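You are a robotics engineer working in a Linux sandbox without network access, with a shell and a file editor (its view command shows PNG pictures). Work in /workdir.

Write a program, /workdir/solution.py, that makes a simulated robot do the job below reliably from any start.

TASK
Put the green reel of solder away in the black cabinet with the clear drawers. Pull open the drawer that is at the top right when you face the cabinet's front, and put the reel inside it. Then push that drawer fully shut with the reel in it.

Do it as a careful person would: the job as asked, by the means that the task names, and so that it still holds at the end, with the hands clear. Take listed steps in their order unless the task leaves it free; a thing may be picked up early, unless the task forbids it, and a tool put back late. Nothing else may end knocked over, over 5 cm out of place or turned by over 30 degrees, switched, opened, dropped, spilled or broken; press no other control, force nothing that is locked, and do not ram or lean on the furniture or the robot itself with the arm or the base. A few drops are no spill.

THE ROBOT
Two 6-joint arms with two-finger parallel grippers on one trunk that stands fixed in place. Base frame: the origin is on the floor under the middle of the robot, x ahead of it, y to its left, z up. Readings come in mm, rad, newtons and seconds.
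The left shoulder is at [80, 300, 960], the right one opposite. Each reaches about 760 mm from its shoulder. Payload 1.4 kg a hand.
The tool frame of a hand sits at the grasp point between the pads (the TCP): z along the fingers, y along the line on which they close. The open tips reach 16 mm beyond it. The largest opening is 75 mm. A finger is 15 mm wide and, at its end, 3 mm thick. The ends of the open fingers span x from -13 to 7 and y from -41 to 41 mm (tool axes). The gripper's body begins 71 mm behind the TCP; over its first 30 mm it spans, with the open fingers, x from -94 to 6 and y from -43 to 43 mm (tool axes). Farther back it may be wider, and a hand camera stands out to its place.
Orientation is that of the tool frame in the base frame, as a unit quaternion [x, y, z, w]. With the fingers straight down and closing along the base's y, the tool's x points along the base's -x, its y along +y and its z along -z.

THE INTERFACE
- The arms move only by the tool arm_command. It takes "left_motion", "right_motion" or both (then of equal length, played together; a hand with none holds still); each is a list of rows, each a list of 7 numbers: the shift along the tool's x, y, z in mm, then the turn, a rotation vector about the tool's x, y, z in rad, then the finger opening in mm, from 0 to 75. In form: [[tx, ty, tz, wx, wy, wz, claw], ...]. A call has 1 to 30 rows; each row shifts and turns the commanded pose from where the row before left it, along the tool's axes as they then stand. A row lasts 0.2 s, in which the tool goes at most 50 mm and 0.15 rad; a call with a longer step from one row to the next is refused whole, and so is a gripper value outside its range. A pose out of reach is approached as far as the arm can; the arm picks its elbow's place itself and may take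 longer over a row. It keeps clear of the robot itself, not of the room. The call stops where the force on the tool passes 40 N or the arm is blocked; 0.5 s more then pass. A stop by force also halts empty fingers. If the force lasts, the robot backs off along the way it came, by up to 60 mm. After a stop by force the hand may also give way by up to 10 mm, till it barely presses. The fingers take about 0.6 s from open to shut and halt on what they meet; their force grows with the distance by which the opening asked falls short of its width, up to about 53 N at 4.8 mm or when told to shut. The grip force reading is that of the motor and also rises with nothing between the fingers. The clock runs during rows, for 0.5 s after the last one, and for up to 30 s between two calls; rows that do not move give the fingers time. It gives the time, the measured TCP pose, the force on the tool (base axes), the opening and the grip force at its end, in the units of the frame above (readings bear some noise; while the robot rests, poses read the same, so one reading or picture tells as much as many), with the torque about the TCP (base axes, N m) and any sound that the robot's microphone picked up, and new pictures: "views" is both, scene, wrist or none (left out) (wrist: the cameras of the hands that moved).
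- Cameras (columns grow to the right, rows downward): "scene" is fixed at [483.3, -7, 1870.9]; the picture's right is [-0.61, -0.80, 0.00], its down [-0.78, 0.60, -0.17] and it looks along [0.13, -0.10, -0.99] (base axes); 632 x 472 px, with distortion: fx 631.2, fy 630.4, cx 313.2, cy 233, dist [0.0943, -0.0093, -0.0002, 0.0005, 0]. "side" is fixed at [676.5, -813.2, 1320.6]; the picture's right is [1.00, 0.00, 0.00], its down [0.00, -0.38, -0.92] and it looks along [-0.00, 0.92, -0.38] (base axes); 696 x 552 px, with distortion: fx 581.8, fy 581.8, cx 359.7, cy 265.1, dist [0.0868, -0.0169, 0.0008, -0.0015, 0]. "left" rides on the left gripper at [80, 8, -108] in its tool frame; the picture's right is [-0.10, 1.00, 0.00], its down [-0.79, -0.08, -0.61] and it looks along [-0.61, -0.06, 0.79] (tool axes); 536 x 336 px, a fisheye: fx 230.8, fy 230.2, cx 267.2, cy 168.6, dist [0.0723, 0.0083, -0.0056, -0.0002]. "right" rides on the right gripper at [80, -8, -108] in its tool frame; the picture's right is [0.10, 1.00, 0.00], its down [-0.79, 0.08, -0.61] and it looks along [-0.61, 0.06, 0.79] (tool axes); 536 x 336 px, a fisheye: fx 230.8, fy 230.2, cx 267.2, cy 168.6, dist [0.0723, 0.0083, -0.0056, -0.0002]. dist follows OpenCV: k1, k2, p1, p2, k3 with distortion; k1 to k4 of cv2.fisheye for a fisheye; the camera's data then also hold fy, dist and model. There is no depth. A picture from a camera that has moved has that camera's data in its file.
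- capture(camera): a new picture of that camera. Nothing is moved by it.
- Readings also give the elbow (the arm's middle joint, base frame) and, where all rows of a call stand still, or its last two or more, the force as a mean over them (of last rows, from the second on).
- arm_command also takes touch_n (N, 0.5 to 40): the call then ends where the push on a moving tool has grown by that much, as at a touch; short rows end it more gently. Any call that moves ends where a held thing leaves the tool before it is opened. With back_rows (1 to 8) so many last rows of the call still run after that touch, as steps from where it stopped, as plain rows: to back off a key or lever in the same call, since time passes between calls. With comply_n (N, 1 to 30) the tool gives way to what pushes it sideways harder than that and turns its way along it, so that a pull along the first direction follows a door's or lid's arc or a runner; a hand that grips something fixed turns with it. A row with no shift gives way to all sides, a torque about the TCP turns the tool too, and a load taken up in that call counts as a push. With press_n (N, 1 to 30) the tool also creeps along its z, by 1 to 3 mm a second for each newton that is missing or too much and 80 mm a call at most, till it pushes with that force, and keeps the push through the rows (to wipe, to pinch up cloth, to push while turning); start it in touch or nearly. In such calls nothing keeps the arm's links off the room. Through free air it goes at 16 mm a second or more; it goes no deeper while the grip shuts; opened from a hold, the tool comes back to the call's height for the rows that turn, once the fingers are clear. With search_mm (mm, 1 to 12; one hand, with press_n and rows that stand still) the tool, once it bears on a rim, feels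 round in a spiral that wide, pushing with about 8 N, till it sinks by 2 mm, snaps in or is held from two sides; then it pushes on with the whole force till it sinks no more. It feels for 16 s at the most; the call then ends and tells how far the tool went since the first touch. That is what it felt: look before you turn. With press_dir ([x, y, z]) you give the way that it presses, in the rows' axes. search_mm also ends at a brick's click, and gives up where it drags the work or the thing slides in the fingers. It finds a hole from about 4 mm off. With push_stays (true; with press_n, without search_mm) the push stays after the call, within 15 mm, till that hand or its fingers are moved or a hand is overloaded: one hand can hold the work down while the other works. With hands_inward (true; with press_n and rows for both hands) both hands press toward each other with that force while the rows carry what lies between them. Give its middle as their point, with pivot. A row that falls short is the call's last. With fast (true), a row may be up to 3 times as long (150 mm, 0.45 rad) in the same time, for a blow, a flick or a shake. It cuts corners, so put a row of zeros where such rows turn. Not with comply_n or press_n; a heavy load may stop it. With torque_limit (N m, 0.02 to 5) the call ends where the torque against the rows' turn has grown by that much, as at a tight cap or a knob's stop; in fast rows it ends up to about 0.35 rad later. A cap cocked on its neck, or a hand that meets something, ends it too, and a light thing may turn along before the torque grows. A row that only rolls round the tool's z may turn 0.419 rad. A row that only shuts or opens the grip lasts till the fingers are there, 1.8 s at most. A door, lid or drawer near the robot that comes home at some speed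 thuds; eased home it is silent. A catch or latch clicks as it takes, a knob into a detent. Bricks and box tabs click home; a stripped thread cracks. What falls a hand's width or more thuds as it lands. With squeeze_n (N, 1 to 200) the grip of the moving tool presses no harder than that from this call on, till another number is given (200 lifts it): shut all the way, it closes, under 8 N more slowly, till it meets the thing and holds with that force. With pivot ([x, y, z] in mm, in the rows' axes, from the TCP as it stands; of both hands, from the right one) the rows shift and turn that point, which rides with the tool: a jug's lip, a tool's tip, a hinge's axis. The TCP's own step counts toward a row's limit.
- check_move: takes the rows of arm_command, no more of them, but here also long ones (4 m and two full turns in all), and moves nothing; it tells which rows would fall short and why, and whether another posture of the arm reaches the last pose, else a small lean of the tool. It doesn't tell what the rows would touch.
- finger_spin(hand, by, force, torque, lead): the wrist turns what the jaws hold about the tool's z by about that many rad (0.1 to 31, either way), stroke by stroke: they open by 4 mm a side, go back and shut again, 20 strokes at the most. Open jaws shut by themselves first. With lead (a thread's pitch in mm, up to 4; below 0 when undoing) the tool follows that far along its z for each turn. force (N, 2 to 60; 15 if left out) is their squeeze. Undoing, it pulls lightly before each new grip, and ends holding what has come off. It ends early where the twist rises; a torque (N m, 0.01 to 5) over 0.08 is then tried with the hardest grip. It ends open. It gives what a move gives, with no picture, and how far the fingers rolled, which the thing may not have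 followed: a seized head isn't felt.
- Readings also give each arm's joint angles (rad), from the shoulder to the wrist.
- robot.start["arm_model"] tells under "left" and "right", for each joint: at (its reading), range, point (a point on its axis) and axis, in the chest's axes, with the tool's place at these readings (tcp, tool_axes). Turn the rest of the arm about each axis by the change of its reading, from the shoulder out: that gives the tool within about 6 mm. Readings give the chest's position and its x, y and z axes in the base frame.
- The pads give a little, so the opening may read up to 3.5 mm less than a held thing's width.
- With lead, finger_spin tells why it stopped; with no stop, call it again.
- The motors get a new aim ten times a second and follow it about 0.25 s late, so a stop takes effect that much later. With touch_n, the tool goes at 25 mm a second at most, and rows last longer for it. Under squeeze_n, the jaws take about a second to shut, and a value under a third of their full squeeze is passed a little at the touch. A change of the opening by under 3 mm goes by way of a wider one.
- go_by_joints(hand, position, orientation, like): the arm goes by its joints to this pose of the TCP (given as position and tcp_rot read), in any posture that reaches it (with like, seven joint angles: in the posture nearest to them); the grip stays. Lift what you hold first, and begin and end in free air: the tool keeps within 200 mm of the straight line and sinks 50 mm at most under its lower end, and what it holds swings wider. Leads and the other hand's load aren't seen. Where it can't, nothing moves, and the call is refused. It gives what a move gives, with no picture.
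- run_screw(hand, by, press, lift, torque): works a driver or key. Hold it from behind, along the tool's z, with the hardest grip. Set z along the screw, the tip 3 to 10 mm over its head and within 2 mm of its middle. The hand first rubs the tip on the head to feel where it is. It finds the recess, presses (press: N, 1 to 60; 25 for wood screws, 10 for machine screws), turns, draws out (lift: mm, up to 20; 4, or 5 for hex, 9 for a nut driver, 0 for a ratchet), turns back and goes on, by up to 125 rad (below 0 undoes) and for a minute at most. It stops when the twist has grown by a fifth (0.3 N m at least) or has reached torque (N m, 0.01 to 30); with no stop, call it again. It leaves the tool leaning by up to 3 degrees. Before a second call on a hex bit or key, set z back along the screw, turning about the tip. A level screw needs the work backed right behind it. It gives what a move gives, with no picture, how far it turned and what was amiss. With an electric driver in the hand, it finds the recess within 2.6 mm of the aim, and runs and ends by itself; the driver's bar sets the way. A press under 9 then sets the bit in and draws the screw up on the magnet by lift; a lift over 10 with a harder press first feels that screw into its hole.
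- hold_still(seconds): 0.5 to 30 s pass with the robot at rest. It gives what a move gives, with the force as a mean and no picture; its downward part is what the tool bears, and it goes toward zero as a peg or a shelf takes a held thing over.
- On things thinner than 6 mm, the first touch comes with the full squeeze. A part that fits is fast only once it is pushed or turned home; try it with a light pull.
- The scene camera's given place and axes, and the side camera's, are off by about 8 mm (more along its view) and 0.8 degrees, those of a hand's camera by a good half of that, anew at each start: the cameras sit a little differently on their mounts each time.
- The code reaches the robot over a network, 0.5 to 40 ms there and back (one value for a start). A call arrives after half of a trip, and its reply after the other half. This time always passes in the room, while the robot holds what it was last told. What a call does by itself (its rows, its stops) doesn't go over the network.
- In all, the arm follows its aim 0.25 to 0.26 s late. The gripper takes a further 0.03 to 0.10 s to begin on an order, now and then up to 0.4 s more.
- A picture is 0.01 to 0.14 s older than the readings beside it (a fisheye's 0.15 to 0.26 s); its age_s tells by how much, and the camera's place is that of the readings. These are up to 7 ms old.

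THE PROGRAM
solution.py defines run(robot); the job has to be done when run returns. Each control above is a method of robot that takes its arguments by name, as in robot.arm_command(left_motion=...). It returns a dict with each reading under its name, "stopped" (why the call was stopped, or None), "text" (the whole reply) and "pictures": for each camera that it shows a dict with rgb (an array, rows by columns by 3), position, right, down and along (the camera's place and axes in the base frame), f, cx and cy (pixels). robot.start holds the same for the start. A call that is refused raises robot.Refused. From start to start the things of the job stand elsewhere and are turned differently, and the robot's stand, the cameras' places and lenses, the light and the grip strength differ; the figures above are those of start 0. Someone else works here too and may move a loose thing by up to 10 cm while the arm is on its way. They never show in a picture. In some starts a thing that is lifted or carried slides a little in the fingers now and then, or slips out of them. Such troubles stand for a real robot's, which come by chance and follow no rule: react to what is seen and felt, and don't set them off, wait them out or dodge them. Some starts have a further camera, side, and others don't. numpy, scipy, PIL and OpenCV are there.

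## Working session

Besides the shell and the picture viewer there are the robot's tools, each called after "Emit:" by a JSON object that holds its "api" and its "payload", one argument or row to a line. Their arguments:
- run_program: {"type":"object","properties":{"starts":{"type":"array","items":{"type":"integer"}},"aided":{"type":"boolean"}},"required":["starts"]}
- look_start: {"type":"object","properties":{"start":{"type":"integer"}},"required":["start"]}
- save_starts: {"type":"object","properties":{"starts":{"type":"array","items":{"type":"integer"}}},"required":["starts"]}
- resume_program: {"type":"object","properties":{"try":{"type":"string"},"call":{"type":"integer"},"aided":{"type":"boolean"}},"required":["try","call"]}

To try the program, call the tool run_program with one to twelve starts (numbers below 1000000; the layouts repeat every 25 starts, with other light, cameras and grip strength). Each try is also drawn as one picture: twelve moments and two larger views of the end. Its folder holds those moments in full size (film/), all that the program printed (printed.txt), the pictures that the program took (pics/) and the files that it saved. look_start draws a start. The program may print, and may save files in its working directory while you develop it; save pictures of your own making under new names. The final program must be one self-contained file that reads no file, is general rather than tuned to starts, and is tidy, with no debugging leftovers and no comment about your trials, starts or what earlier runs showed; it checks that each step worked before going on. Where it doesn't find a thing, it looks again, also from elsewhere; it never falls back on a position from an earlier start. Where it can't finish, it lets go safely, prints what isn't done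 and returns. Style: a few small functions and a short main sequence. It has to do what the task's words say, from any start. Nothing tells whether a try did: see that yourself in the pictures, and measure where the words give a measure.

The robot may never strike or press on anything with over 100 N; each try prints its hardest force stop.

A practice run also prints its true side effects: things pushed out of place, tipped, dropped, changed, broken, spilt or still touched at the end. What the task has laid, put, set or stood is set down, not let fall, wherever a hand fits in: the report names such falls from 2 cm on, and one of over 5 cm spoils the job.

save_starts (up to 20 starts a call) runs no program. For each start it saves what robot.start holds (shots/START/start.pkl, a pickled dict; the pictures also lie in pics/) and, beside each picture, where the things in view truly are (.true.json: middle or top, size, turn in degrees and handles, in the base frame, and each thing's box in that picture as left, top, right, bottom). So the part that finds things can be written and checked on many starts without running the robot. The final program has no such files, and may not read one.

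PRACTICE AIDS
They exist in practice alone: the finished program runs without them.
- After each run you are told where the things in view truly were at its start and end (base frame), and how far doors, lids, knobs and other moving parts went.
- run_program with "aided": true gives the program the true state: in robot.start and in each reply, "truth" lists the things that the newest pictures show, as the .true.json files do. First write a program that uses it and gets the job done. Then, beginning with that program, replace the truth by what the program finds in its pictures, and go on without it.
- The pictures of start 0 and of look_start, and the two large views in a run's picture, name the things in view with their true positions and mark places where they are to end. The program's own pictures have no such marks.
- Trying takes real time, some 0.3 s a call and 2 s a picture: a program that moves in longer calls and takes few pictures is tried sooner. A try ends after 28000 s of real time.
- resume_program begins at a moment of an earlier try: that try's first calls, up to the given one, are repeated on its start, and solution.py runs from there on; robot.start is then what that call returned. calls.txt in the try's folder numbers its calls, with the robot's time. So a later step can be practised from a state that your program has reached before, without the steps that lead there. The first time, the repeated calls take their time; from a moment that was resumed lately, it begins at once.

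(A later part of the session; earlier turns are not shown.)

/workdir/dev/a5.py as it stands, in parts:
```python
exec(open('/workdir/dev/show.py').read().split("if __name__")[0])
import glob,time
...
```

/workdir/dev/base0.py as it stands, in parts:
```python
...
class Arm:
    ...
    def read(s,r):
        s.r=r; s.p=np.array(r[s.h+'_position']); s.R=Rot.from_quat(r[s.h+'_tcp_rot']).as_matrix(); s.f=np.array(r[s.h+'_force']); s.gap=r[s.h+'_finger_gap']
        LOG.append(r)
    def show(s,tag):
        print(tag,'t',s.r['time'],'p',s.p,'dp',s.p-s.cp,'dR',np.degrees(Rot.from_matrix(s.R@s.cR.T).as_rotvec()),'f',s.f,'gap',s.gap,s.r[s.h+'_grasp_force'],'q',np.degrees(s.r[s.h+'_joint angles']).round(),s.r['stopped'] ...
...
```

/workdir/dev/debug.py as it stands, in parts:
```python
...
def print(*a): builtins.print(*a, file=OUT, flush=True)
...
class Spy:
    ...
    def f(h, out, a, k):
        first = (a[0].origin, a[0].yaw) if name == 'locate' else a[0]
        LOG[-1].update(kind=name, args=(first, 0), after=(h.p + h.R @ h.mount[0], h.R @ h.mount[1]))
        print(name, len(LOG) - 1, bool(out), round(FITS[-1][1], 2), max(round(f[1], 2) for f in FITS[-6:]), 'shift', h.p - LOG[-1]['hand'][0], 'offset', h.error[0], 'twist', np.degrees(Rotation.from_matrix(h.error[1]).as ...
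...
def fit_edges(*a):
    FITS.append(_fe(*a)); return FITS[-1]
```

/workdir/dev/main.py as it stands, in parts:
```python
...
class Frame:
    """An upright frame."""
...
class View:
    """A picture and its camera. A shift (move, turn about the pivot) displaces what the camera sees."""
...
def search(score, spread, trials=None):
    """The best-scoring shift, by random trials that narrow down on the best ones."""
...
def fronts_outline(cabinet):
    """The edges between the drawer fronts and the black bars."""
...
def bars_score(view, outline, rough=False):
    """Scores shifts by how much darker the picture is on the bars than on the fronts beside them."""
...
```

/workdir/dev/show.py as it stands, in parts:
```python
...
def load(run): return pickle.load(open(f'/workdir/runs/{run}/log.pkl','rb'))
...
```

```bash
cd /workdir; cat dev/job.py; cat dev/debug.py; cat dev/brief.sh; cat dev/show.py; ls runs
```

```text
# The steps

def find_cabinet(arm):
    """Spot the cabinet with the hand's camera; the fixed camera then gives its place and turn more exactly."""
    arm.go(np.array([430, -300, 1020]), tool_axes(0, 45))
    for y, heading in ((0, 0), (-150, -20), (100, 25), (-50, -30)):
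        arm.go(np.array([470, y, 1040]), tool_axes(heading, 50))
        cabinet = spot_cabinet(arm.view())
        if cabinet:
            break
    else:
        raise Unfinished("the cabinet was not found")
    scene = arm.scene()
    scene.pivot = cabinet.origin
    shift = fit_fronts(scene, cabinet, np.array([20, 20, 20, 0.01, 0.01, 0.05]))
    print('CABINET', cabinet.origin, round(cabinet.yaw, 1), 'scene', shift is not None and (shift[:3], np.degrees(shift[3:])), [round(f[1], 2) for f in FITS[-12:]])
    if shift is None:
        return cabinet
    arm.error = shift[:3], np.eye(3)
    return Frame(cabinet.origin + shift[:3], cabinet.yaw + np.degrees(shift[5]))


def line_up(arm, cabinet, spot, R):
    """Correct the pose at a spot before the cabinet, or else a little way off; gives the readings' error."""
    for aside in ([0, 0, 0], [-25, 0, 20], [-50, 25, 40]):
        if arm.go(cabinet.at(*np.add(spot, aside)), R) and arm.locate(cabinet):
            return arm.error
    raise Unfinished("the hand could not be lined up with the drawer")


class Drawer:
    """The top right drawer, and the two postures in which the arm works on it."""

    def __init__(self, arm, cabinet):
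        self.arm, self.cabinet, self.inward = arm, cabinet, cabinet.axes[:, 0]
        askew = arm.bearing(cabinet.origin) - cabinet.yaw
        lean = np.clip(askew / 2, -30, 30)
        self.facing = tool_axes(cabinet.yaw + lean, 90, -90 if lean < 15 else 90)
        x, y, heading = (-70, 0, 3) if askew < 40 else (-62, 5, 85)
        self.middle, self.reaching = cabinet.at(x, y, 0), tool_axes(cabinet.yaw + heading, 50)
        self.reaching_error = line_up(arm, cabinet, (x - 75, y, 80), self.reaching)
        arm.go(cabinet.at(-TRAVEL - 40, 0, SAFE_Z), self.reaching)
        self.facing_error = line_up(arm, cabinet, (-130, 0, 25), self.facing)
        self.shut_at = None

    def face(self, x, z, within=25):
        self.arm.error = self.facing_error
        return self.arm.go(self.cabinet.at(x, 0, z), self.facing, within)

    def pull(self):
        """Touch the front, pinch the tab and draw it out to its stop."""
        arm = self.arm
        arm.grip(44)
        self.face(-70, TAB_Z)
        if not (self.face(-TIP - 14, TAB_Z, within=5) and arm.feel(self.inward, self.facing, 40, give=4)):
            return False
        self.shut_at = arm.p
        print('TOUCH', self.cabinet.local(arm.p))
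        arm.grip(0, squeeze_n=200)
        if 1.5 < arm.gap < 8 and arm.move(self.shut_at - (TRAVEL - 10) * self.inward, self.facing):
            arm.feel(-self.inward, self.facing, 40, give=7)
        opened = 1.5 < arm.gap < 8 and abs((self.shut_at - arm.p) @ self.inward - TRAVEL) < 15
        print('PULLED', (self.shut_at - arm.p) @ self.inward)
        arm.grip(44)
        self.face(-TRAVEL - 65, TAB_Z)
        self.face(-TRAVEL - 65, SAFE_Z)
        return opened

    def push(self):
        """Push the front, a fingertip on either side of the tab, back to where it was when shut."""
        arm = self.arm
        arm.opening = 44
        self.face(-TRAVEL - 65, SAFE_Z)
        self.face(-TRAVEL - 65, TAB_Z)
        self.face(-TRAVEL - 45, TAB_Z, within=5)
        arm.move(self.shut_at - 12 * self.inward, self.facing)
        shut = arm.feel(self.inward, self.facing, 40, give=7) and (self.shut_at - arm.p) @ self.inward < 4
        print('SHUT', self.cabinet.local(arm.p), (self.shut_at - arm.p) @ self.inward)
        self.face(-100, TAB_Z)
        self.face(-130, SAFE_Z)
        return shut

    def lay_in(self):
        """Lower the held reel as far as the hand fits in, and let go only once it is inside."""
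        arm, R = self.arm, self.reaching
        arm.error = self.reaching_error
        for aside in ([0, 0, 0], [0, -10, 0], [0, 10, 0], [12, 0, 0]):
            over = self.middle + self.cabinet.axes @ aside - R @ GRIP_POINT
            if arm.go(over + SAFE_Z * UP, R) and arm.holding and arm.move(over + 45 * UP, R) and arm.holding:
                arm.feel(-UP, R, 60, give=18)
            inside = arm.holding and self.cabinet.local(arm.p + arm.R @ GRIP_POINT)[2] < RIM_Z
            print('PLACE', self.cabinet.local(arm.p + arm.R @ GRIP_POINT), 'true', true_local(arm.robot, 'solder reel'), angles(arm.R))
            if inside or not arm.holding:
                arm.grip(59)
            arm.move(np.r_[arm.p[:2], over[2] + SAFE_Z], R)
            if not arm.holding:
                return inside
        raise Unfinished("the reel does not go into the drawer")


def plan_pick(arm, top, boxes):
    """The hand's axes, its way in and its way out that keep it clearest of the boxes."""
    def room(R, way):
        path = top + np.r_[np.linspace(0 * way, way, 10), np.linspace(way, way + 140 * UP, 6)]
        return clearance(path[:, None] + (HAND - GRIP_POINT) @ R.T, boxes)

    plans = []
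    for lean in range(-40, 61, 5):
        for tilt, back in ((42, 70), (42, 140), (47, 110), (52, 140)):
            heading = arm.bearing(top) + lean
            R, way = tool_axes(heading, tilt), Frame(np.zeros(3), heading).at(-back, 0, 135)
            plans.append((min(room(R, way), 30) - 0.12 * abs(lean) - 0.3 * (tilt - 42) - back / 40, R, way))
    for _, R, way in sorted(plans, key=lambda plan: -plan[0]):
        if room(R, way) > 0 and arm.inverse(top + 10 * UP - R @ GRIP_POINT, R, arm.joints)[2] > LEAST_ELBOW + 0.02:
            outs = [way * [part, part, 1] for part in (0, 0.25, 0.5, 1)]
            print('PLAN', angles(R), way, [round(room(R, out)) for out in outs])
            return R, way, max(outs, key=lambda out: min(room(R, out), 20))
    raise Unfinished("the reel lies where the hand cannot get at it")


def pick_reel(arm, top, boxes):
    R, way, out = plan_pick(arm, top, boxes)
    at = top - UP - R @ GRIP_POINT
    arm.go(at + way + 140 * UP, R)
    if all(arm.go(at + part * way, R, within) and arm.sight_reel(top, doubt)
           for part, within, doubt in ((1, 25, 13), (0.5, 12, 5), (0.18, 9, 5), (0, 7, 5))):
        if np.linalg.norm(at - arm.p) > 7:
            arm.move(at, R)
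        arm.grip(0, squeeze_n=25)
        print('GRIP', arm.p - at, arm.gap)
    if not arm.holding:
        arm.grip(70)
        out = way
    for spot in (at + out, at + out + 140 * UP):
        if not arm.go(spot, R):
            arm.go(spot, R)
    return arm.holding


def stow_reel(arm, drawer):
    cabinet = drawer.cabinet
    bench, laid = cabinet.origin[2] + BENCH_Z, False
    for _ in range(6):
        arm.error, arm.opening = drawer.reaching_error, 70
        arm.go(np.array([430, -400, cabinet.origin[2] + SAFE_Z]), tool_axes(0, 50))
        scene = arm.scene()
        top = spot_reel(scene, cabinet.origin[2] + FLOOR_Z + REEL_H)
        if top is not None and abs(cabinet.local(top) - [-62, 0, 0])[:2].max() < 45:
            print('INSIDE', cabinet.local(top), 'true', true_local(arm.robot, 'solder reel'))
            return
        top = spot_reel(scene, bench + REEL_H)
        if top is None:
            raise Unfinished("the reel was not found")
        print('FOUND', cabinet.local(top), 'true', true_local(arm.robot, 'solder reel'))
        boxes = spot_bin(scene, bench) + [(Frame(cabinet.at(-72, 0, 0), cabinet.yaw), [73, 48, 35]),
                                          (Frame(cabinet.at(80, 153, -76), cabinet.yaw), [100, 207, 120])]
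        laid = pick_reel(arm, top, boxes) and drawer.lay_in()
    raise Unfinished("the reel could not be put in")


def run(robot):
    arm = Arm(robot)
    try:
        drawer = Drawer(arm, find_cabinet(arm))
        if not drawer.pull():
            raise Unfinished("the drawer did not open")
        stow_reel(arm, drawer)
        if not drawer.push():
            raise Unfinished("the drawer did not shut")
    except Unfinished as reason:
        print(f"Not done: {reason}.")


import pickle, builtins, time
OUT = open('out.txt', 'w')
def print(*a): builtins.print(*a, file=OUT, flush=True)
LOG = []
np.set_printoptions(precision=1, suppress=True, linewidth=220)
def truth(r, name):
    return next((t for t in r.get('truth', []) if t['name'] == name), None)
def true_cabinet(robot):
    t = truth(robot.start, 'top right small parts cabinet drawer')
    yaw = np.degrees(np.arctan2(-t['axis'][1], -t['axis'][0])); axes = turn(np.radians(yaw) * UP)
    return np.array(t['handles'][0]) + axes @ [10, 0, -5.5], axes, yaw
class Spy:
    def __init__(s, robot):
        s.r = robot; s.start = robot.start; s.Refused = robot.Refused; s.last = robot.start; LOG.append(robot.start)
    def __getattr__(s, name):
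        f = getattr(s.r, name)
        def call(**kw):
            r = f(**kw); LOG.append(dict(r, call=name, kw=kw))
            if name != 'capture': s.last = r
            return r
        return call
def _wrap(cls, name, after):
    old = getattr(cls, name)
    def new(self, *a, **k):
        out = old(self, *a, **k); after(self, out, a, k); return out
    setattr(cls, name, new)
def angles(R): return np.array([np.degrees(np.arctan2(R[1, 2], R[0, 2])), np.degrees(np.arccos(-R[2, 2]))])
def _send(h, ok, a, k):
    r = h.robot.last; d = truth(r, 'top right small parts cabinet drawer'); e = truth(r, 'solder reel')
    print(f' t{r["time"]:.1f}', 'p', h.p, angles(h.R).round(), 'miss', h.p - getattr(h, 'goal', h.p), 'lag', np.degrees(h.command - h.joints), 'f', np.round(r['right_force']), 'gap', h.gap,
          '|', d and d['now'], e and (np.array(e['centre'], int).tolist(), e['tilt']), *[l for l in r['text'].split('\n') if 'heard' in l or 'reach' in l], r['stopped'] or '')
_wrap(Arm, 'send', _send)
_move = Arm.move
def _m(h, p, R, *a, **k):
    h.goal = p
    return _move(h, p, R, *a, **k)
Arm.move = _m
def _view(h, v, a, k): LOG[-1].update(view=(v.p, v.R), hand=(h.p, h.R), read=h.read, gap=h.gap, t=h.robot.last['time'], mount=h.mount, truth=h.robot.last.get('truth'))
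_wrap(Arm, 'view', _view)
def _fix(name):
    def f(h, out, a, k):
        first = (a[0].origin, a[0].yaw) if name == 'locate' else a[0]
        LOG[-1].update(kind=name, args=(first, 0), after=(h.p + h.R @ h.mount[0], h.R @ h.mount[1]))
        print(name, len(LOG) - 1, bool(out), round(FITS[-1][1], 2), max(round(f[1], 2) for f in FITS[-6:]), 'shift', h.p - LOG[-1]['hand'][0], 'offset', h.error[0], 'twist', np.degrees(Rotation.from_matrix(h.error[1]).as_rotvec()), 'p', h.p)
    return f
_wrap(Arm, 'locate', _fix('locate')); _wrap(Arm, 'sight_reel', _fix('reel'))
_run = run
def run(robot):
    try: _run(Spy(robot))
    finally: pickle.dump(LOG, open('log.pkl', 'wb'))
def true_local(robot, name):
    if 'truth' not in robot.start: return None
    O, A, yaw = true_cabinet(robot); e = truth(robot.last, name)
    return e and ((np.array(e['centre']) - O) @ A, e['tilt'])
FITS = []
_fe = fit_edges
def fit_edges(*a):
    FITS.append(_fe(*a)); return FITS[-1]
for d in runs/$1_*; do echo "== $d"; grep -E "${2:-^[A-Z]|False|heard|stop}" $d/out.txt | cut -c1-${3:-200}; done
import sys,pickle,json
exec(open('/workdir/dev/main.py').read())
from PIL import Image
def load(run): return pickle.load(open(f'/workdir/runs/{run}/log.pkl','rb'))
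def draw(r,scale=1.0,gamma=.8):
    pic=list(r['pictures'].values())[0]; v=View(pic)
    im=cv2.resize((255*(v.rgb/255)**gamma).astype('uint8'),None,fx=scale,fy=scale,interpolation=cv2.INTER_CUBIC)
    if 'after' in r:
        v.p,v.R=r['after']
        if r['kind']=='locate':
            P=fronts_outline(Frame(*r['args'][0]))[0]
        else: P=reel_outline(r['args'][0],v.p)[0]
        for u in v.pixels(P): cv2.circle(im,tuple(((u+.5)*scale).astype(int).tolist()),1,(255,0,0),-1)
    return im[::-1,::-1] if pic['model']=='fisheye' else im
def sheet(ims,cols):
    h=max(i.shape[0] for i in ims); w=max(i.shape[1] for i in ims); W=np.zeros((h*-(-len(ims)//cols),w*cols,3),'uint8')
    for k,i in enumerate(ims): W[k//cols*h:k//cols*h+i.shape[0],k%cols*w:k%cols*w+i.shape[1]]=i
    Image.fromarray(W).save('/workdir/pics/z.png')
if __name__=='__main__':
    ims=[]
    for a in sys.argv[3:]:
        run,idx=a.split(':'); L=load(run)
        ims+=[draw(L[int(i)],float(sys.argv[2])) for i in idx.split(',')]
    sheet(ims,int(sys.argv[1]))
002_start1
004_start0
005_start0
006_start0
006_start3
007_start0
007_start3
011_start0
011_start1
011_start3
012_start0
012_start1
012_start3
013_start0
013_start1
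013_start3
014_start0
014_start11
014_start2
014_start29
014_start4
014_start6
015_start10
015_start2
015_start5
015_start7
015_start8
015_start9
```

```bash
cd /workdir; cat runs/015_start10/out.txt | cut -c1-260 | head -70; python3 dev/show.py 2 1.5 015_start10:3,6,10
```

```text
 t5.2 p [ 429.9 -299.2 1019.9] [ 0. 45.] miss [-0.1  0.8 -0.1] lag [ 0.  -0.9  0.6 -0.7 -0.  -0.1] f [ 3. -0.  2.] gap 75.2 | 0.0 ([571, -120, 754], 0) 
 t11.1 p [ 470.4   -1.  1037.4] [ 0. 50.] miss [ 0.4 -1.  -2.6] lag [ 0.2  0.6 -0.7  0.6  0.7  0.4] f [-3. -4. -3.] gap 75.2 | 0.0 ([571, -120, 754], 0) 
CABINET [ 705.7 -101.6  939.2] -46.4 scene (array([ 3.4, 22.7, -6.1]), array([ 1.2, -0.6,  2. ])) [np.float64(0.76), np.float64(0.59), np.float64(0.75), np.float64(0.76), np.float64(0.76), np.float64(0.76), np.float64(0.92), np.float64(0.92), np.float64(0.92),
 t19.8 p [ 615.8   22.8 1023.5] [40. 53.] miss [ 1.   2.2 10.4] lag [-0.3  1.   0.2  0.3 -0.4 -0.2] f [-12.  -6.  -4.] gap 75.2 | 0.0 ([571, -120, 754], 0) 
locate 6 True 0.36 0.43 shift [-18.8  -2.8  -0.6] offset [-15.4  19.9  -6.7] twist [-7.7 11.9  1.6] p [ 597.    20.  1022.9]
 t24.4 p [ 594.4   35.4 1037.4] [41. 49.] miss [ 3.1 -1.3 -5.7] lag [ 0.3 -1.5  2.1 -1.1  0.5  0. ] f [9. 5. 4.] gap 75.2 | 0.0 ([571, -120, 754], 0) 
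 t33.0 p [611.7   9.4 957.1] [-15.  90.] miss [-4.6 -2.8 -1. ] lag [ 0.1  0.6 -0.6  0.7  0.2  0.3] f [-4. -3.  2.] gap 75.2 | 0.0 ([571, -120, 754], 0) 
locate 10 True 0.26 0.29 shift [ 33.7  10.  -15.1] offset [ 18.3  29.9 -21.8] twist [-3.8  7.   0.6] p [645.4  19.4 942. ]
 t36.1 p [645.4  19.6 941.9] [-16.  94.] miss [ 29.1   7.5 -16.2] lag [ 0.1  0.5 -0.4  0.7  0.2  0.1] f [-4. -3.  2.] gap 43.9 | 0.0 ([571, -120, 754], 0) 
 t39.7 p [658.7 -28.9 936.1] [-14.  90.] miss [-0.4  1.  -2.5] lag [-0.2 -0.9  0.4  0.1 -0.2 -0.4] f [ 3.  3. -2.] gap 43.9 | 0.0 ([571, -120, 754], 0) 
 t43.0 p [686.8 -57.2 941.1] [-15.  90.] miss [-0.9  0.7  2.5] lag [-0.3  1.1 -0.8 -0.3 -0.5 -0.2] f [-4. -1.  2.] gap 43.9 | 0.0 ([571, -120, 754], 0) 
 t45.4 p [691.2 -61.5 939.5] [-14.  90.] miss [ 0.1 -0.1 -1.6] lag [-0.3  0.7 -0.7  0.3 -0.3  0.1] f [-4. -1.  2.] gap 43.9 | 0.0 ([571, -120, 754], 0) 
 t47.8 p [696.2 -64.9 944.9] [-15.  90.] miss [0.7 0.8 3.8] lag [-0.3 -0.3 -0.2  0.3 -0.4  0.2] f [-1. -0.  0.] gap 43.9 | 0.0 ([571, -120, 754], 0) 
 t50.2 p [699.2 -69.5 936.3] [-15.  90.] miss [-0.5  0.4 -4.8] lag [-0.4  0.4 -0.3  0.1 -0.9  0.4] f [-5. -2.  3.] gap 43.9 | 0.0 ([571, -120, 754], 0) 
 t52.8 p [702.  -71.  939.7] [-14.  90.] miss [-1.5  2.6 -1.4] lag [-0.7 -0.9 -0.7  0.1 -0.5  0.1] f [-4. -0. -2.] gap 43.9 | -0.0 ([571, -120, 754], 0) 
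 t55.1 p [703.6 -70.4 938.9] [-13.  90.] miss [-2.1  5.4 -2.2] lag [-1.   0.6 -1.1 -0.3  0.6 -0.3] f [-8. -2.  2.] gap 43.9 | -0.0 ([571, -120, 754], 0) 
TOUCH [-9.9  2.3  5.8]
 t56.9 p [703.9 -70.1 946.6] [-13.  91.] miss [-1.8  5.7  5.5] lag [-1.   0.4 -0.6  1.2  0.6  0.5] f [-11.  -1.   3.] gap 3.3 | -0.0 ([571, -120, 754], 0) 
 t61.1 p [628.1   8.  945.6] [-13.  90.] miss [ 6.6 -2.1  6.7] lag [ 0.1 -0.4  0.9 -0.7  2.5 -0.3] f [ 6.  2. -0.] gap 3.2 | 104.9 ([571, -120, 754], 0) 
 t63.5 p [624.4  11.9 945.4] [-14.  90.] miss [ 0.6 -0.3 -0.2] lag [ 0.3 -0.2 -0.  -0.3  2.8 -1. ] f [ 1. -1. -0.] gap 2.8 | 110.0 ([571, -120, 754], 0) 
 t65.8 p [619.2  17.1 943.7] [-14.  90.] miss [-0.8  1.1 -1.9] lag [ 0.1  0.6  0.9 -1.3  2.6 -1.3] f [ 4. -0.  4.] gap 2.8 | 117.2 ([571, -120, 754], 0) 
 t68.2 p [614.7  21.  945. ] [-14.  90.] miss [-0.  -0.1 -0.6] lag [ 0.1 -0.6  0.9 -1.1  2.5 -1.4] f [7. 4. 0.] gap 2.8 | 124.1 ([571, -120, 754], 0) 
 t70.6 p [613.6  22.7 945.2] [-14.  90.] miss [ 3.1 -2.6 -0.4] lag [ 0.6 -0.6  1.1 -1.4  3.1 -1.6] f [ 8.  2. -0.] gap 2.8 | 124.8 ([571, -120, 754], 0) 
 t73.0 p [613.2  23.4 945.3] [-14.  90.] miss [ 4.1 -3.3 -0.3] lag [ 1.2 -0.8  1.3 -1.8  3.8 -1.8] f [13.  5.  0.] gap 2.8 | 124.8 ([571, -120, 754], 0) 
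PULLED 130.2205992081397
 t74.7 p [605.   23.3 942.6] [-16.  90.] miss [-4.1 -3.4 -3. ] lag [-0.  -0.8  0.7 -0.6  0.5 -0.5] f [ 4.  2. -1.] gap 44.2 | 124.2 ([571, -120, 754], 0) 
 t78.1 p [572.9  51.5 934.4] [-15.  90.] miss [-0.6 -2.7 -4.2] lag [ 0.   0.6  0.3 -0.8 -0.  -0.2] f [ 1. -0.  1.] gap 44.2 | 124.2 ([571, -120, 754], 0) 
 t82.3 p [ 574.3   53.8 1044. ] [-14.  90.] miss [ 0.8 -0.4  0.9] lag [ 0.2 -0.8 -0.5 -0.1 -0.4 -0.4] f [ 0.  1. -2.] gap 44.2 | 124.2 ([571, -120, 754], 0) 
 t88.8 p [ 431.6 -400.9 1040.7] [ 0. 50.] miss [ 1.6 -0.9 -2.4] lag [-0.   0.2 -0.7  0.6 -0.2 -0.5] f [-1.  3. -2.] gap 70.1 | 124.2 ([571, -120, 754], 0) 
FOUND [-100.7 -105.9 -167.5] true (array([ -98.4, -108.2, -181.5]), 0)
PLAN [43.2 42. ] [-51.  -47.9 135. ] [24, 28, 30, 30]
 t94.9 p [ 507.6 -135.5 1046.5] [43. 42.] miss [-1.5 -0.8  2.5] lag [ 0.3  0.6 -0.8  0.3 -0.2 -0.4] f [-4. -1. -3.] gap 70.1 | 124.2 ([571, -120, 754], 0) 
 t99.5 p [ 509.8 -134.   905. ] [43. 43.] miss [0.7 0.7 1. ] lag [ 0.2  0.8 -0.1  0.1 -0.2 -0.2] f [0. 0. 1.] gap 70.1 | 124.2 ([571, -120, 754], 0) 
reel 33 True 0.7 0.7 shift [13.2 11.3 -4. ] offset [ -2.2  31.1 -10.7] twist [-5.3  6.6  1.5] p [ 523.  -122.8  901. ]
 t103.5 p [ 533.9 -110.1  836.5] [44. 42.] miss [-0.7  0.7 -0.1] lag [ 0.2  0.6 -0.6  0.3  0.5 -0.1] f [-4. -0.  2.] gap 70.1 | 124.2 ([571, -120, 754], 0) 
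reel 35 True 0.7 0.7 shift [-1.8 -2.2 -1.7] offset [ -4.   29.  -12.4] twist [-5.5  6.7  1.4] p [ 532.1 -112.2  834.8]
 t107.0 p [553.5 -95.4 794.2] [43. 42.] miss [ 2.6 -0.1  0.9] lag [ 0.2  0.5 -0.4 -0.2  0.2  0.1] f [-2. -1.  3.] gap 70.1 | 124.2 ([571, -120, 754], 0) 
reel 37 True 0.81 0.81 shift [-4.5 -3.6 -4.7] offset [ -8.5  25.4 -17.1] twist [-2.7  4.7  1.5] p [549.  -99.  789.5]
 t110.1 p [558.2 -87.  769. ] [44. 42.] miss [-1.9 -0.3 -0. ] lag [ 0.2  0.8 -1.   1.1  0.5 -0.3] f [-4. -2.  2.] gap 70.1 | 124.2 ([571, -120, 754], 0) 
reel 39 True 0.95 0.95 shift [2.4 0.3 0.6] offset [ -6.1  25.7 -16.5] twist [-2.6  4.4  1.5] p [560.6 -86.7 769.6]
 t112.6 p [560.5 -86.7 769.8] [43. 42.] miss [0.4 0.1 0.8] lag [ 0.2  0.7 -0.4  0.1  0.2 -0.3] f [-4. -1.  1.] gap 52.9 | 124.2 ([571, -120, 754], 0) 
GRIP [0.4 0.1 0.8] 52.9
 t117.0 p [556.1 -88.1 894.7] [44. 40.] miss [-4.  -1.3 -9.3] lag [ 0.1 -1.5 -0.7 -0.7  0.1 -0.4] f [ 0. -1. -4.] gap 52.9 | 124.2 ([566, -122, 877], 2) 
 t121.7 p [ 560.2  -88.9 1044.7] [43. 42.] miss [ 0.1 -2.1  0.7] lag [ 0.3  0.5 -1.6  0.1 -0.1 -0.1] f [-7. -1. -4.] gap 52.9 | 124.2 ([570, -120, 1027], 1) 
 t126.4 p [ 665.4  -32.1 1041.8] [41. 51.] miss [ 0.5  2.8 -5.1] lag [ 0.2 -0.1 -1.4 -0.8 -0.   0.2] f [-12.  -4.  -6.] gap 52.5 | 124.2 ([676, -62, 965], 12) 
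 t130.0 p [666.5 -35.8 990. ] [40. 50.] miss [ 1.6 -0.9  8.1] lag [ 0.1 -1.6  1.  -1.7  0.  -0.3] f [15.  5.  1.] gap 52.5 | 124.2 ([700, -55, 982], 20) 
 t132.4 p [ 671.5  -33.1 1012.8] [40. 55.] miss [ 5.   2.7 28.8] lag [ 0.2  1.7  0.8  1.6  0.3 -0.5] f [3. 1. 5.] gap 52.5 | 124.2 ([700, -55, 981], 22) 
PLACE [-58.5  11.2  76.2] true (array([-53.1,  29. ,  45.5]), 22) [40.2 54.5]
 t135.6 p [ 666.   -34.8 1018.6] [41. 48.] miss [ -5.5  -1.7 -28.3] lag [ 0.1 -0.9  0.1 -1.5  0.   0.3] f [8. 2. 0.] gap 52.5 | 124.2 ([672, -65, 937], 9) 
 t138.8 p [ 656.3  -41.1 1034.6] [41. 49.] miss [ -1.6   0.9 -12.3] lag [-0.  -1.4 -1.  -1.3 -0.1 -0.3] f [13.  3.  3.] gap 52.5 | 124.2 ([678, -64, 997], 15) 
 t142.4 p [659.3 -41.7 982.9] [41. 50.] miss [1.4 0.3 1. ] lag [-0.  -1.9  0.1 -2.  -0.1 -0.3] f [ 9.  4. -0.] gap 52.4 | 124.2 ([685, -63, 947], 15) 
 t144.8 p [659.1 -41.7 973.7] [41. 50.] miss [-0.2  0.  -3.2] lag [-0.  -1.9 -0.4 -1.5 -0.1 -0.4] f [9. 4. 0.] gap 52.4 | 124.2 ([685, -63, 937], 15) 
 t147.2 p [658.6 -41.8 973.3] [40. 50.] miss [-0.7 -0.1  5.6] lag [-0.  -1.6  0.1 -2.2 -0.2 -0.2] f [ 6.  2. -0.] gap 52.4 | 124.2 ([685, -63, 937], 15) 
 t149.5 p [659.6 -41.6 968.7] [40. 51.] miss [0.3 0.1 1.4] lag [-0.1  0.3 -0.7 -1.2 -0.3 -0.4] f [2. 0. 1.] gap 52.4 | 124.2 ([686, -63, 934], 16) 
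 t151.9 p [658.4 -42.3 963.8] [41. 50.] miss [-0.9 -0.6  1.1] lag [-0.   0.3 -0.4 -1.1  0.1 -0.2] f [-4. -1. -0.] gap 52.4 | 124.2 ([685, -64, 930], 15) 
 t154.3 p [661.2 -40.9 963.2] [40. 50.] miss [1.9 0.8 5.4] lag [-0.   0.3  0.5 -2.3  0.1  0.3] f [5. 1. 4.] gap 52.4 | 123.2 ([688, -64, 930], 16) 
 t156.7 p [661.1 -42.4 963.8] [40. 51.] miss [ 1.8 -0.7  6.6] lag [-0.1 -0.3  0.4 -1.5 -0.2  1. ] f [5. 1. 2.] gap 52.4 | 123.0 ([688, -64, 930], 16) 
 t159.2 p [660.4 -41.  962.8] [40. 51.] miss [1.1 0.7 5. ] lag [ 0.1  1.2 -0.7  0.1  0.1  1.6] f [-0. -0.  2.] gap 52.4 | 123.0 ([688, -64, 930], 16) 
PLACE [-60.9  -2.4  25.9] true (array([-55.3,  14.1,  -5.5]), 16) [40.3 50.8]
 t161.4 p [660.6 -39.4 964.5] [41. 51.] miss [1.3 2.3 6.7] lag [ 0.1  1.  -0.5  0.2  0.2  0.4] f [-1. -0.  2.] gap 59.4 | 123.6 ([688, -63, 920], 0) 
 t165.2 p [ 660.4  -39.2 1029.8] [41. 49.] miss [ -0.2   0.2 -17.1] lag [ 0.1  1.  -3.3  1.4  0.3 -0.3] f [-12.  -4.  -6.] gap 59.4 | 123.6 ([688, -63, 920], 0) 
 t171.8 p [ 433.8 -402.3 1058. ] [-0. 52.] miss [ 3.8 -2.3 14.9] lag [-0.2 -0.3 -0.1  0.7 -0.3 -0.1] f [ 3. -1.  1.] gap 70.4 | 123.6 ([688, -63, 920], 0) 
INSIDE [-55.   14.6  -1.5] true (array([-56. ,  14.8, -15.5]), 0)
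 t178.3 p [ 575.3   53.9 1041.9] [-14.  90.] miss [ 1.8 -0.3 -1.2] lag [ 0.3  0.7 -0.6 -0.1  0.6  0.4] f [-2. -3.  0.] gap 44.6 | 123.6 ([688, -63, 920], 0) 
 t182.6 p [573.   55.1 938.2] [-15.  90.] miss [-0.5  0.9 -0.4] lag [ 0.1  1.  -0.6 -0.9  0.2 -0.2] f [-3. -4.  2.] gap 44.6 | 123.6 ([688, -63, 920], 0) 
 t185.6 p [586.2  41.1 936.6] [-15.  90.] miss [-1.5  0.9 -2. ] lag [-0.3  0.4 -0.1  0.2 -0.6 -0. ] f [-2. -1.  2.] gap 44.6 | 123.6 ([688, -63, 920], 0) 
 t190.2 p [693.6 -58.3 940.8] [-14.  90.] miss [-1.4  3.7  1.9] lag [-0.5  1.  -0.9  0.2 -0.1  0.2] f [-5. -1.  2.] gap 44.6 | 14.3 ([764, -140, 920], 0) 
 t192.6 p [698.7 -63.7 940.5] [-14.  90.] miss [ 0.8 -1.2 -0.3] lag [-0.4  1.  -0.8  0.1  0.6  0.2] f [-6. -2.  1.] gap 44.6 | 7.3 ([769, -145, 920], 0) 
 t195.0 p [703.1 -68.8 940.6] [-15.  90.] miss [-0.1 -1.1 -0.2] lag [-0.3  1.1 -1.   0.2  0.   0. ] f [-6. -2.  2.] gap 44.6 | -0.0 ([775, -150, 920], 0) heard: click 
 t197.3 p [705.5 -67.7 939.7] [-14.  90.] miss [-2.5  4.7 -1.1] lag [-0.9  1.1 -1.2  0.2 -0.4 -0.2] f [-9. -2.  2.] gap 44.6 | -0.0 ([775, -150, 920], 0) 
```

View /workdir/pics/z.png

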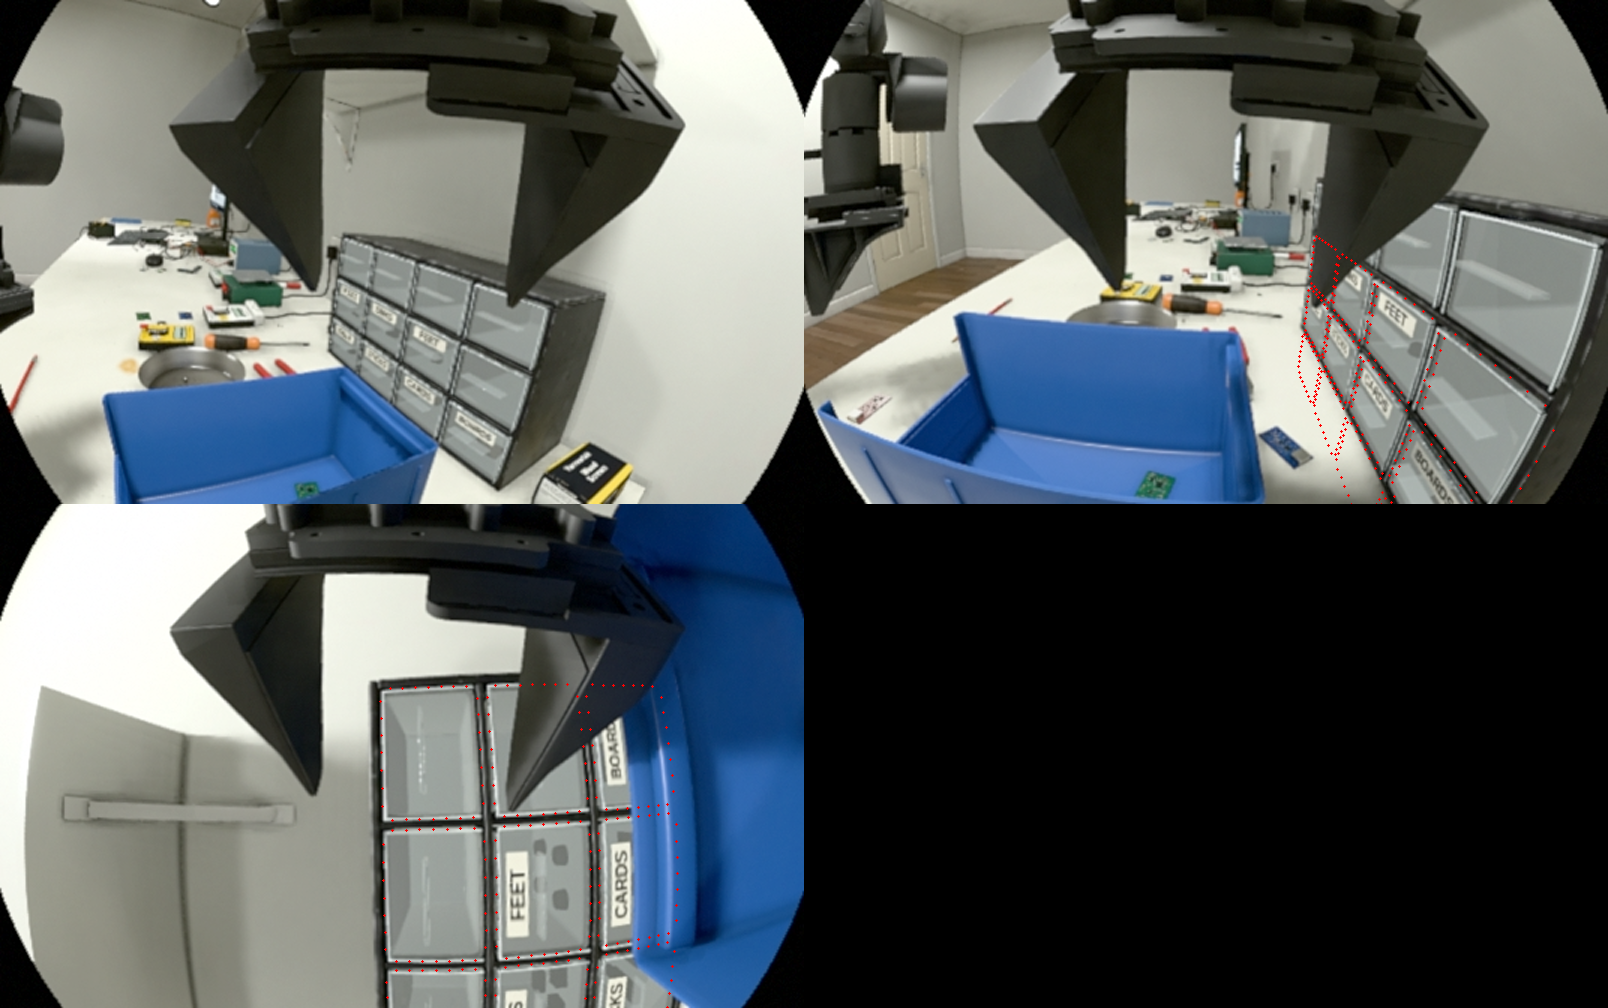

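```bash
cd /workdir; cat > dev/a10.py <<'EOF'
import sys,glob
sys.argv=sys.argv[:1]+sys.argv[1:]
__name__='x'
exec(open('/workdir/dev/show.py').read())
np.set_printoptions(precision=1, suppress=True, linewidth=220)
for d in sorted(glob.glob('/workdir/runs/01[45]_*')):
    L=pickle.load(open(d+'/log.pkl','rb'))
    for i,r in enumerate(L):
        if r.get('kind')=='locate':
            v=View(r['pictures']['right']); v.p,v.R=r['view']; v.pivot=r['hand'][0]
            cab=Frame(*r['args'][0]); o=fronts_outline(cab); sc=bars_score(v,o); sp=np.repeat([15,.05],3)
            fits=[fit_edges(v,v.grey,o,search(sc,sp),sp) for _ in range(8)]
            fits.sort(key=lambda f:-f[1])
            print(d[-12:],i)
            seen=[]
            for s,sh in fits:
                if any(np.abs((s-t)/sp).max()<.25 for t in seen): continue
                seen.append(s)
                print('    ',round(sh,2),'score',round(sc(s),1),s[:3],np.degrees(s[3:]),'chi',round(np.linalg.norm(s/sp),1))
EOF
time python3 dev/a10.py
```

```text
s/014_start0 5
     0.43 score 37.8 [-8.7 15.7 -0.1] [-1.2 -2.4  1.5] chi 1.6
     0.38 score 37.5 [-13.5  17.9  -3.1] [-1.3 -3.6  0.7] chi 2.0
s/014_start0 7
     0.44 score 36.6 [0.2 2.1 2.7] [-0.7 -0.3 -0.6] chi 0.4
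     0.37 score 36.4 [-3.9  1.3  3.2] [-1.2 -1.2 -1.3] chi 0.8
s/014_start0 19
     0.64 score 39.9 [  9.9   0.1 -12.6] [2.2 0.2 2.9] chi 1.7
s/014_start0 25
     0.52 score 36.0 [9.3 5.7 3.5] [-0.7  0.2 -0. ] chi 0.8
s/014_start0 70
     0.4 score 30.0 [ 2.8  0.4 -0.8] [0.5 0.4 1. ] chi 0.4
     0.38 score 31.0 [-0.3  3.7 -0.3] [ 0.3  0.2 -0.2] chi 0.3
     0.36 score 31.3 [-1.2  4.5 -3.7] [ 0.4 -0.7 -0.5] chi 0.5
s/014_start0 73
     0.44 score 32.7 [11.3 -5.7 -2.5] [ 0.3 -0.   1. ] chi 0.9
/014_start11 5
     0.43 score 37.7 [ 8.9 19.9 -5.5] [0.5 0.1 1.2] chi 1.6
/014_start11 7
     0.39 score 33.3 [ 8.5 -5.   4.1] [-0.2  1.3  0.6] chi 0.9
/014_start11 19
     0.64 score 38.7 [ 2.2 -1.9 -2.6] [-0.1  1.3 -1.6] chi 0.8
/014_start11 21
     0.52 score 34.5 [6.3 3.7 3.8] [-0.2  0.3 -0. ] chi 0.6
s/014_start2 5
     0.44 score 41.0 [ 1.2 22.5  7.9] [-2.7 -1.8 -1.1] chi 2.0
s/014_start2 7
     0.42 score 29.1 [ 4.3 -1.3  2.6] [-0.2  0.5  0.3] chi 0.4
     0.34 score 30.4 [ 8.8 -1.9  3.3] [-0.1  1.3  1.7] chi 1.0
     0.32 score 29.9 [5.3 0.1 6.7] [-1.2  1.3  0.4] chi 0.9
     0.31 score 28.5 [ 1.4 -9.9 -1.7] [ 2.  -1.4  2.8] chi 1.5
s/014_start2 19
     0.68 score 42.2 [ 4.4 -1.6 -4.8] [-0.7 -0.1  0.6] chi 0.5
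s/014_start2 21
     0.48 score 35.7 [7.7 2.6 3.4] [-0.3  0.6 -0.3] chi 0.6
/014_start29 5
     0.28 score 28.9 [-3.3 -7.5  8.5] [ 1.4  0.5 -0. ] chi 0.9
     0.26 score 28.4 [ -0.4 -12.3  15.5] [3.4 2.6 0.6] chi 2.0
/014_start29 7
     0.28 score 22.7 [ 6.2 -2.8  0.4] [ 0.5  0.4 -1.2] chi 0.7
/014_start29 21
     0.32 score 16.3 [-2.7  0.2  0.1] [-2.5  1.7 -1.5] chi 1.2
     0.25 score 16.2 [-14.9   7.6   9.4] [-4.1  2.3 -2.9] chi 2.3
     0.22 score 16.7 [-15.4  -2.    9.8] [-3.3  2.4 -1.8] chi 2.0
/014_start29 23
     0.29 score 19.0 [ 5.  -4.4 78.7] [0.5 0.3 0.1] chi 5.3
     0.24 score 13.7 [ 1.  -2.2  3.7] [-0.2  0.6 -0.4] chi 0.4
     0.23 score 13.8 [ 4.3 -3.8  2.3] [ 0.7  0.6 -0.1] chi 0.5
/014_start29 78
     0.27 score 19.1 [  0.6 -10.   -4.2] [-0.8 -1.6  2.4] chi 1.3
/014_start29 81
     0.23 score 16.5 [ 4.1 -4.7 -1.6] [ 0.3  0.2 -0.5] chi 0.5
     0.19 score 17.5 [13.9 -9.9  7.4] [ 3.1  3.9 -1.5] chi 2.2
     0.18 score 18.4 [11.9 -7.1  7.9] [ 2.3  3.9 -2.2] chi 2.0
     0.17 score 18.5 [11.9 -4.3  8.7] [ 1.7  4.1 -3. ] chi 2.1
     0.15 score 17.9 [11.1 -0.8  7.6] [ 2.7  3.6 -6.1] chi 2.8
s/014_start4 5
     0.35 score 25.2 [  0.3 -18.7  25.3] [ 0.3 -0.6 -0.8] chi 2.1
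s/014_start4 7
     0.24 score 22.5 [4.3 7.3 3.9] [-0.7  0.2 -3.3] chi 1.3
     0.22 score 23.4 [ 7.1 10.1  6.8] [ 1.3  2.  -6.8] chi 2.7
     0.21 score 23.4 [8.4 6.7 9.4] [ 1.8  2.8 -5.5] chi 2.4
s/014_start4 22
     0.34 score 20.3 [ 7.6 -1.4 -1.6] [-2.6  0.8 -0.1] chi 1.1
     0.34 score 20.3 [11.1 -3.6 -3.1] [-1.7  0.7  0.3] chi 1.0
s/014_start4 28
     0.32 score 19.5 [-0.4  1.1  4.2] [-0.4  0.5 -0.1] chi 0.4
s/014_start4 67
     0.29 score 22.2 [ -1.5 -12.4  -9.7] [-2.4 -3.7  3.4] chi 2.2
s/014_start4 70
     0.3 score 20.9 [ 4.2 -4.1 -2.4] [ 0.1  0.  -2.7] chi 1.0
     0.26 score 20.9 [10.1 -9.4  4.6] [ 1.9  2.9 -1.7] chi 1.7
     0.26 score 21.0 [ 6.  -7.  -2.2] [ 0.5  1.1 -1.5] chi 0.9
s/014_start6 5
     0.32 score 28.2 [ 18.3  -4.4 -12.1] [-5.2 -0.4 -0.6] chi 2.4
     0.27 score 29.1 [21.4 -4.  -4. ] [-3.3  2.  -1.4] chi 2.1
s/014_start6 7
     0.25 score 21.3 [8.  1.6 9.8] [ 2.   3.5 -2.7] chi 1.9
     0.22 score 21.3 [7.8 0.3 5.1] [-0.1  0.4 -1.5] chi 0.8
     0.21 score 21.9 [9.8 4.1 9.3] [ 1.5  3.  -5.2] chi 2.4
     0.2 score 22.0 [9.  3.7 8. ] [ 1.   2.1 -4.6] chi 2.0
s/014_start6 20
     0.32 score 18.8 [10.9 -9.8  9.7] [ 0.4 -0.5  2.1] chi 1.4
     0.22 score 17.0 [-5.7 -0.1 17.8] [-1.5 -0.2  0.2] chi 1.4
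s/014_start6 22
     0.23 score 18.0 [ 7.6 -1.1  1.9] [0.3 0.7 0.3] chi 0.6
     0.23 score 17.9 [ 2.8 -3.4  3.5] [-0.4  0.6  0.5] chi 0.5
s/014_start6 80
     0.25 score 18.8 [  2.8 -19.3 -12.8] [-1.9 -4.   4.6] chi 2.7
s/014_start6 83
     0.24 score 17.7 [ 14.3 -12.7  -1.5] [ 3.   3.4 -0.6] chi 2.0
     0.23 score 18.2 [ 2.2 -4.5  2.2] [ 1.3  1.6 -0.8] chi 0.9
     0.19 score 17.9 [2.4 0.5 2. ] [-0.1  1.6 -1.7] chi 0.9
/015_start10 6
     0.42 score 27.5 [25.8  8.   8.3] [  7.3 -10.9  -2.3] chi 5.0
     0.41 score 27.7 [42.4 13.7 13. ] [ 7.8 -8.8 -3.4] chi 5.3
     0.3 score 19.8 [ 26.8 -16.2   7.3] [ 8.3 -5.3 -5.2] chi 4.4
     0.28 score 18.6 [ -8.3 -38.    2.3] [ 7.7 -6.  -5.3] chi 4.7
     0.26 score 20.1 [ -2.5 -25.1  11.1] [ 6.7 -4.3 -7.3] chi 4.2
/015_start10 10
     0.29 score 27.4 [-31.6 -10.9  20.8] [-3.3  5.5  1.4] chi 3.5
s/015_start2 6
     0.74 score 56.0 [  3.2 -16.8  16.6] [-2.3 -3.5  3. ] chi 2.4
s/015_start2 9
     0.47 score 42.6 [-4.6  6.   4.6] [-0.2  0.9 -4.4] chi 1.7
s/015_start5 6
     0.76 score 54.8 [ 6.2 -6.9 12.9] [ 2.8 -2.8  0.4] chi 1.7
s/015_start5 9
     0.5 score 40.8 [-6.9 -0.9  3.6] [-0.6  0.2 -1. ] chi 0.7
s/015_start7 6
     0.52 score 33.1 [11.3 -2.2  1.2] [-0.6  1.7 -0.4] chi 1.0
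s/015_start7 10
     0.32 score 29.1 [-7.8  4.2 -1.1] [-0.5 -0.2  0.7] chi 0.7
     0.27 score 30.5 [-10.1   0.1  -9.4] [-2.4 -2.8  2.6] chi 1.8
s/015_start8 6
     0.78 score 53.1 [ 7.6  7.1 14.5] [ 1.6 -2.2 -1.7] chi 1.6
s/015_start8 9
     0.51 score 41.8 [-5.5  0.5  0.1] [ 1.8  0.5 -0.4] chi 0.8
s/015_start9 6
     0.6 score 52.0 [  0.6 -18.6   5.3] [-2.3 -0.   3.4] chi 1.9
s/015_start9 9
     0.5 score 42.9 [ 4.7 10.3  5.1] [-2.   0.1 -3.8] chi 1.7
real	1m16.050s
user	1m8.850s
sys	0m2.839s
```

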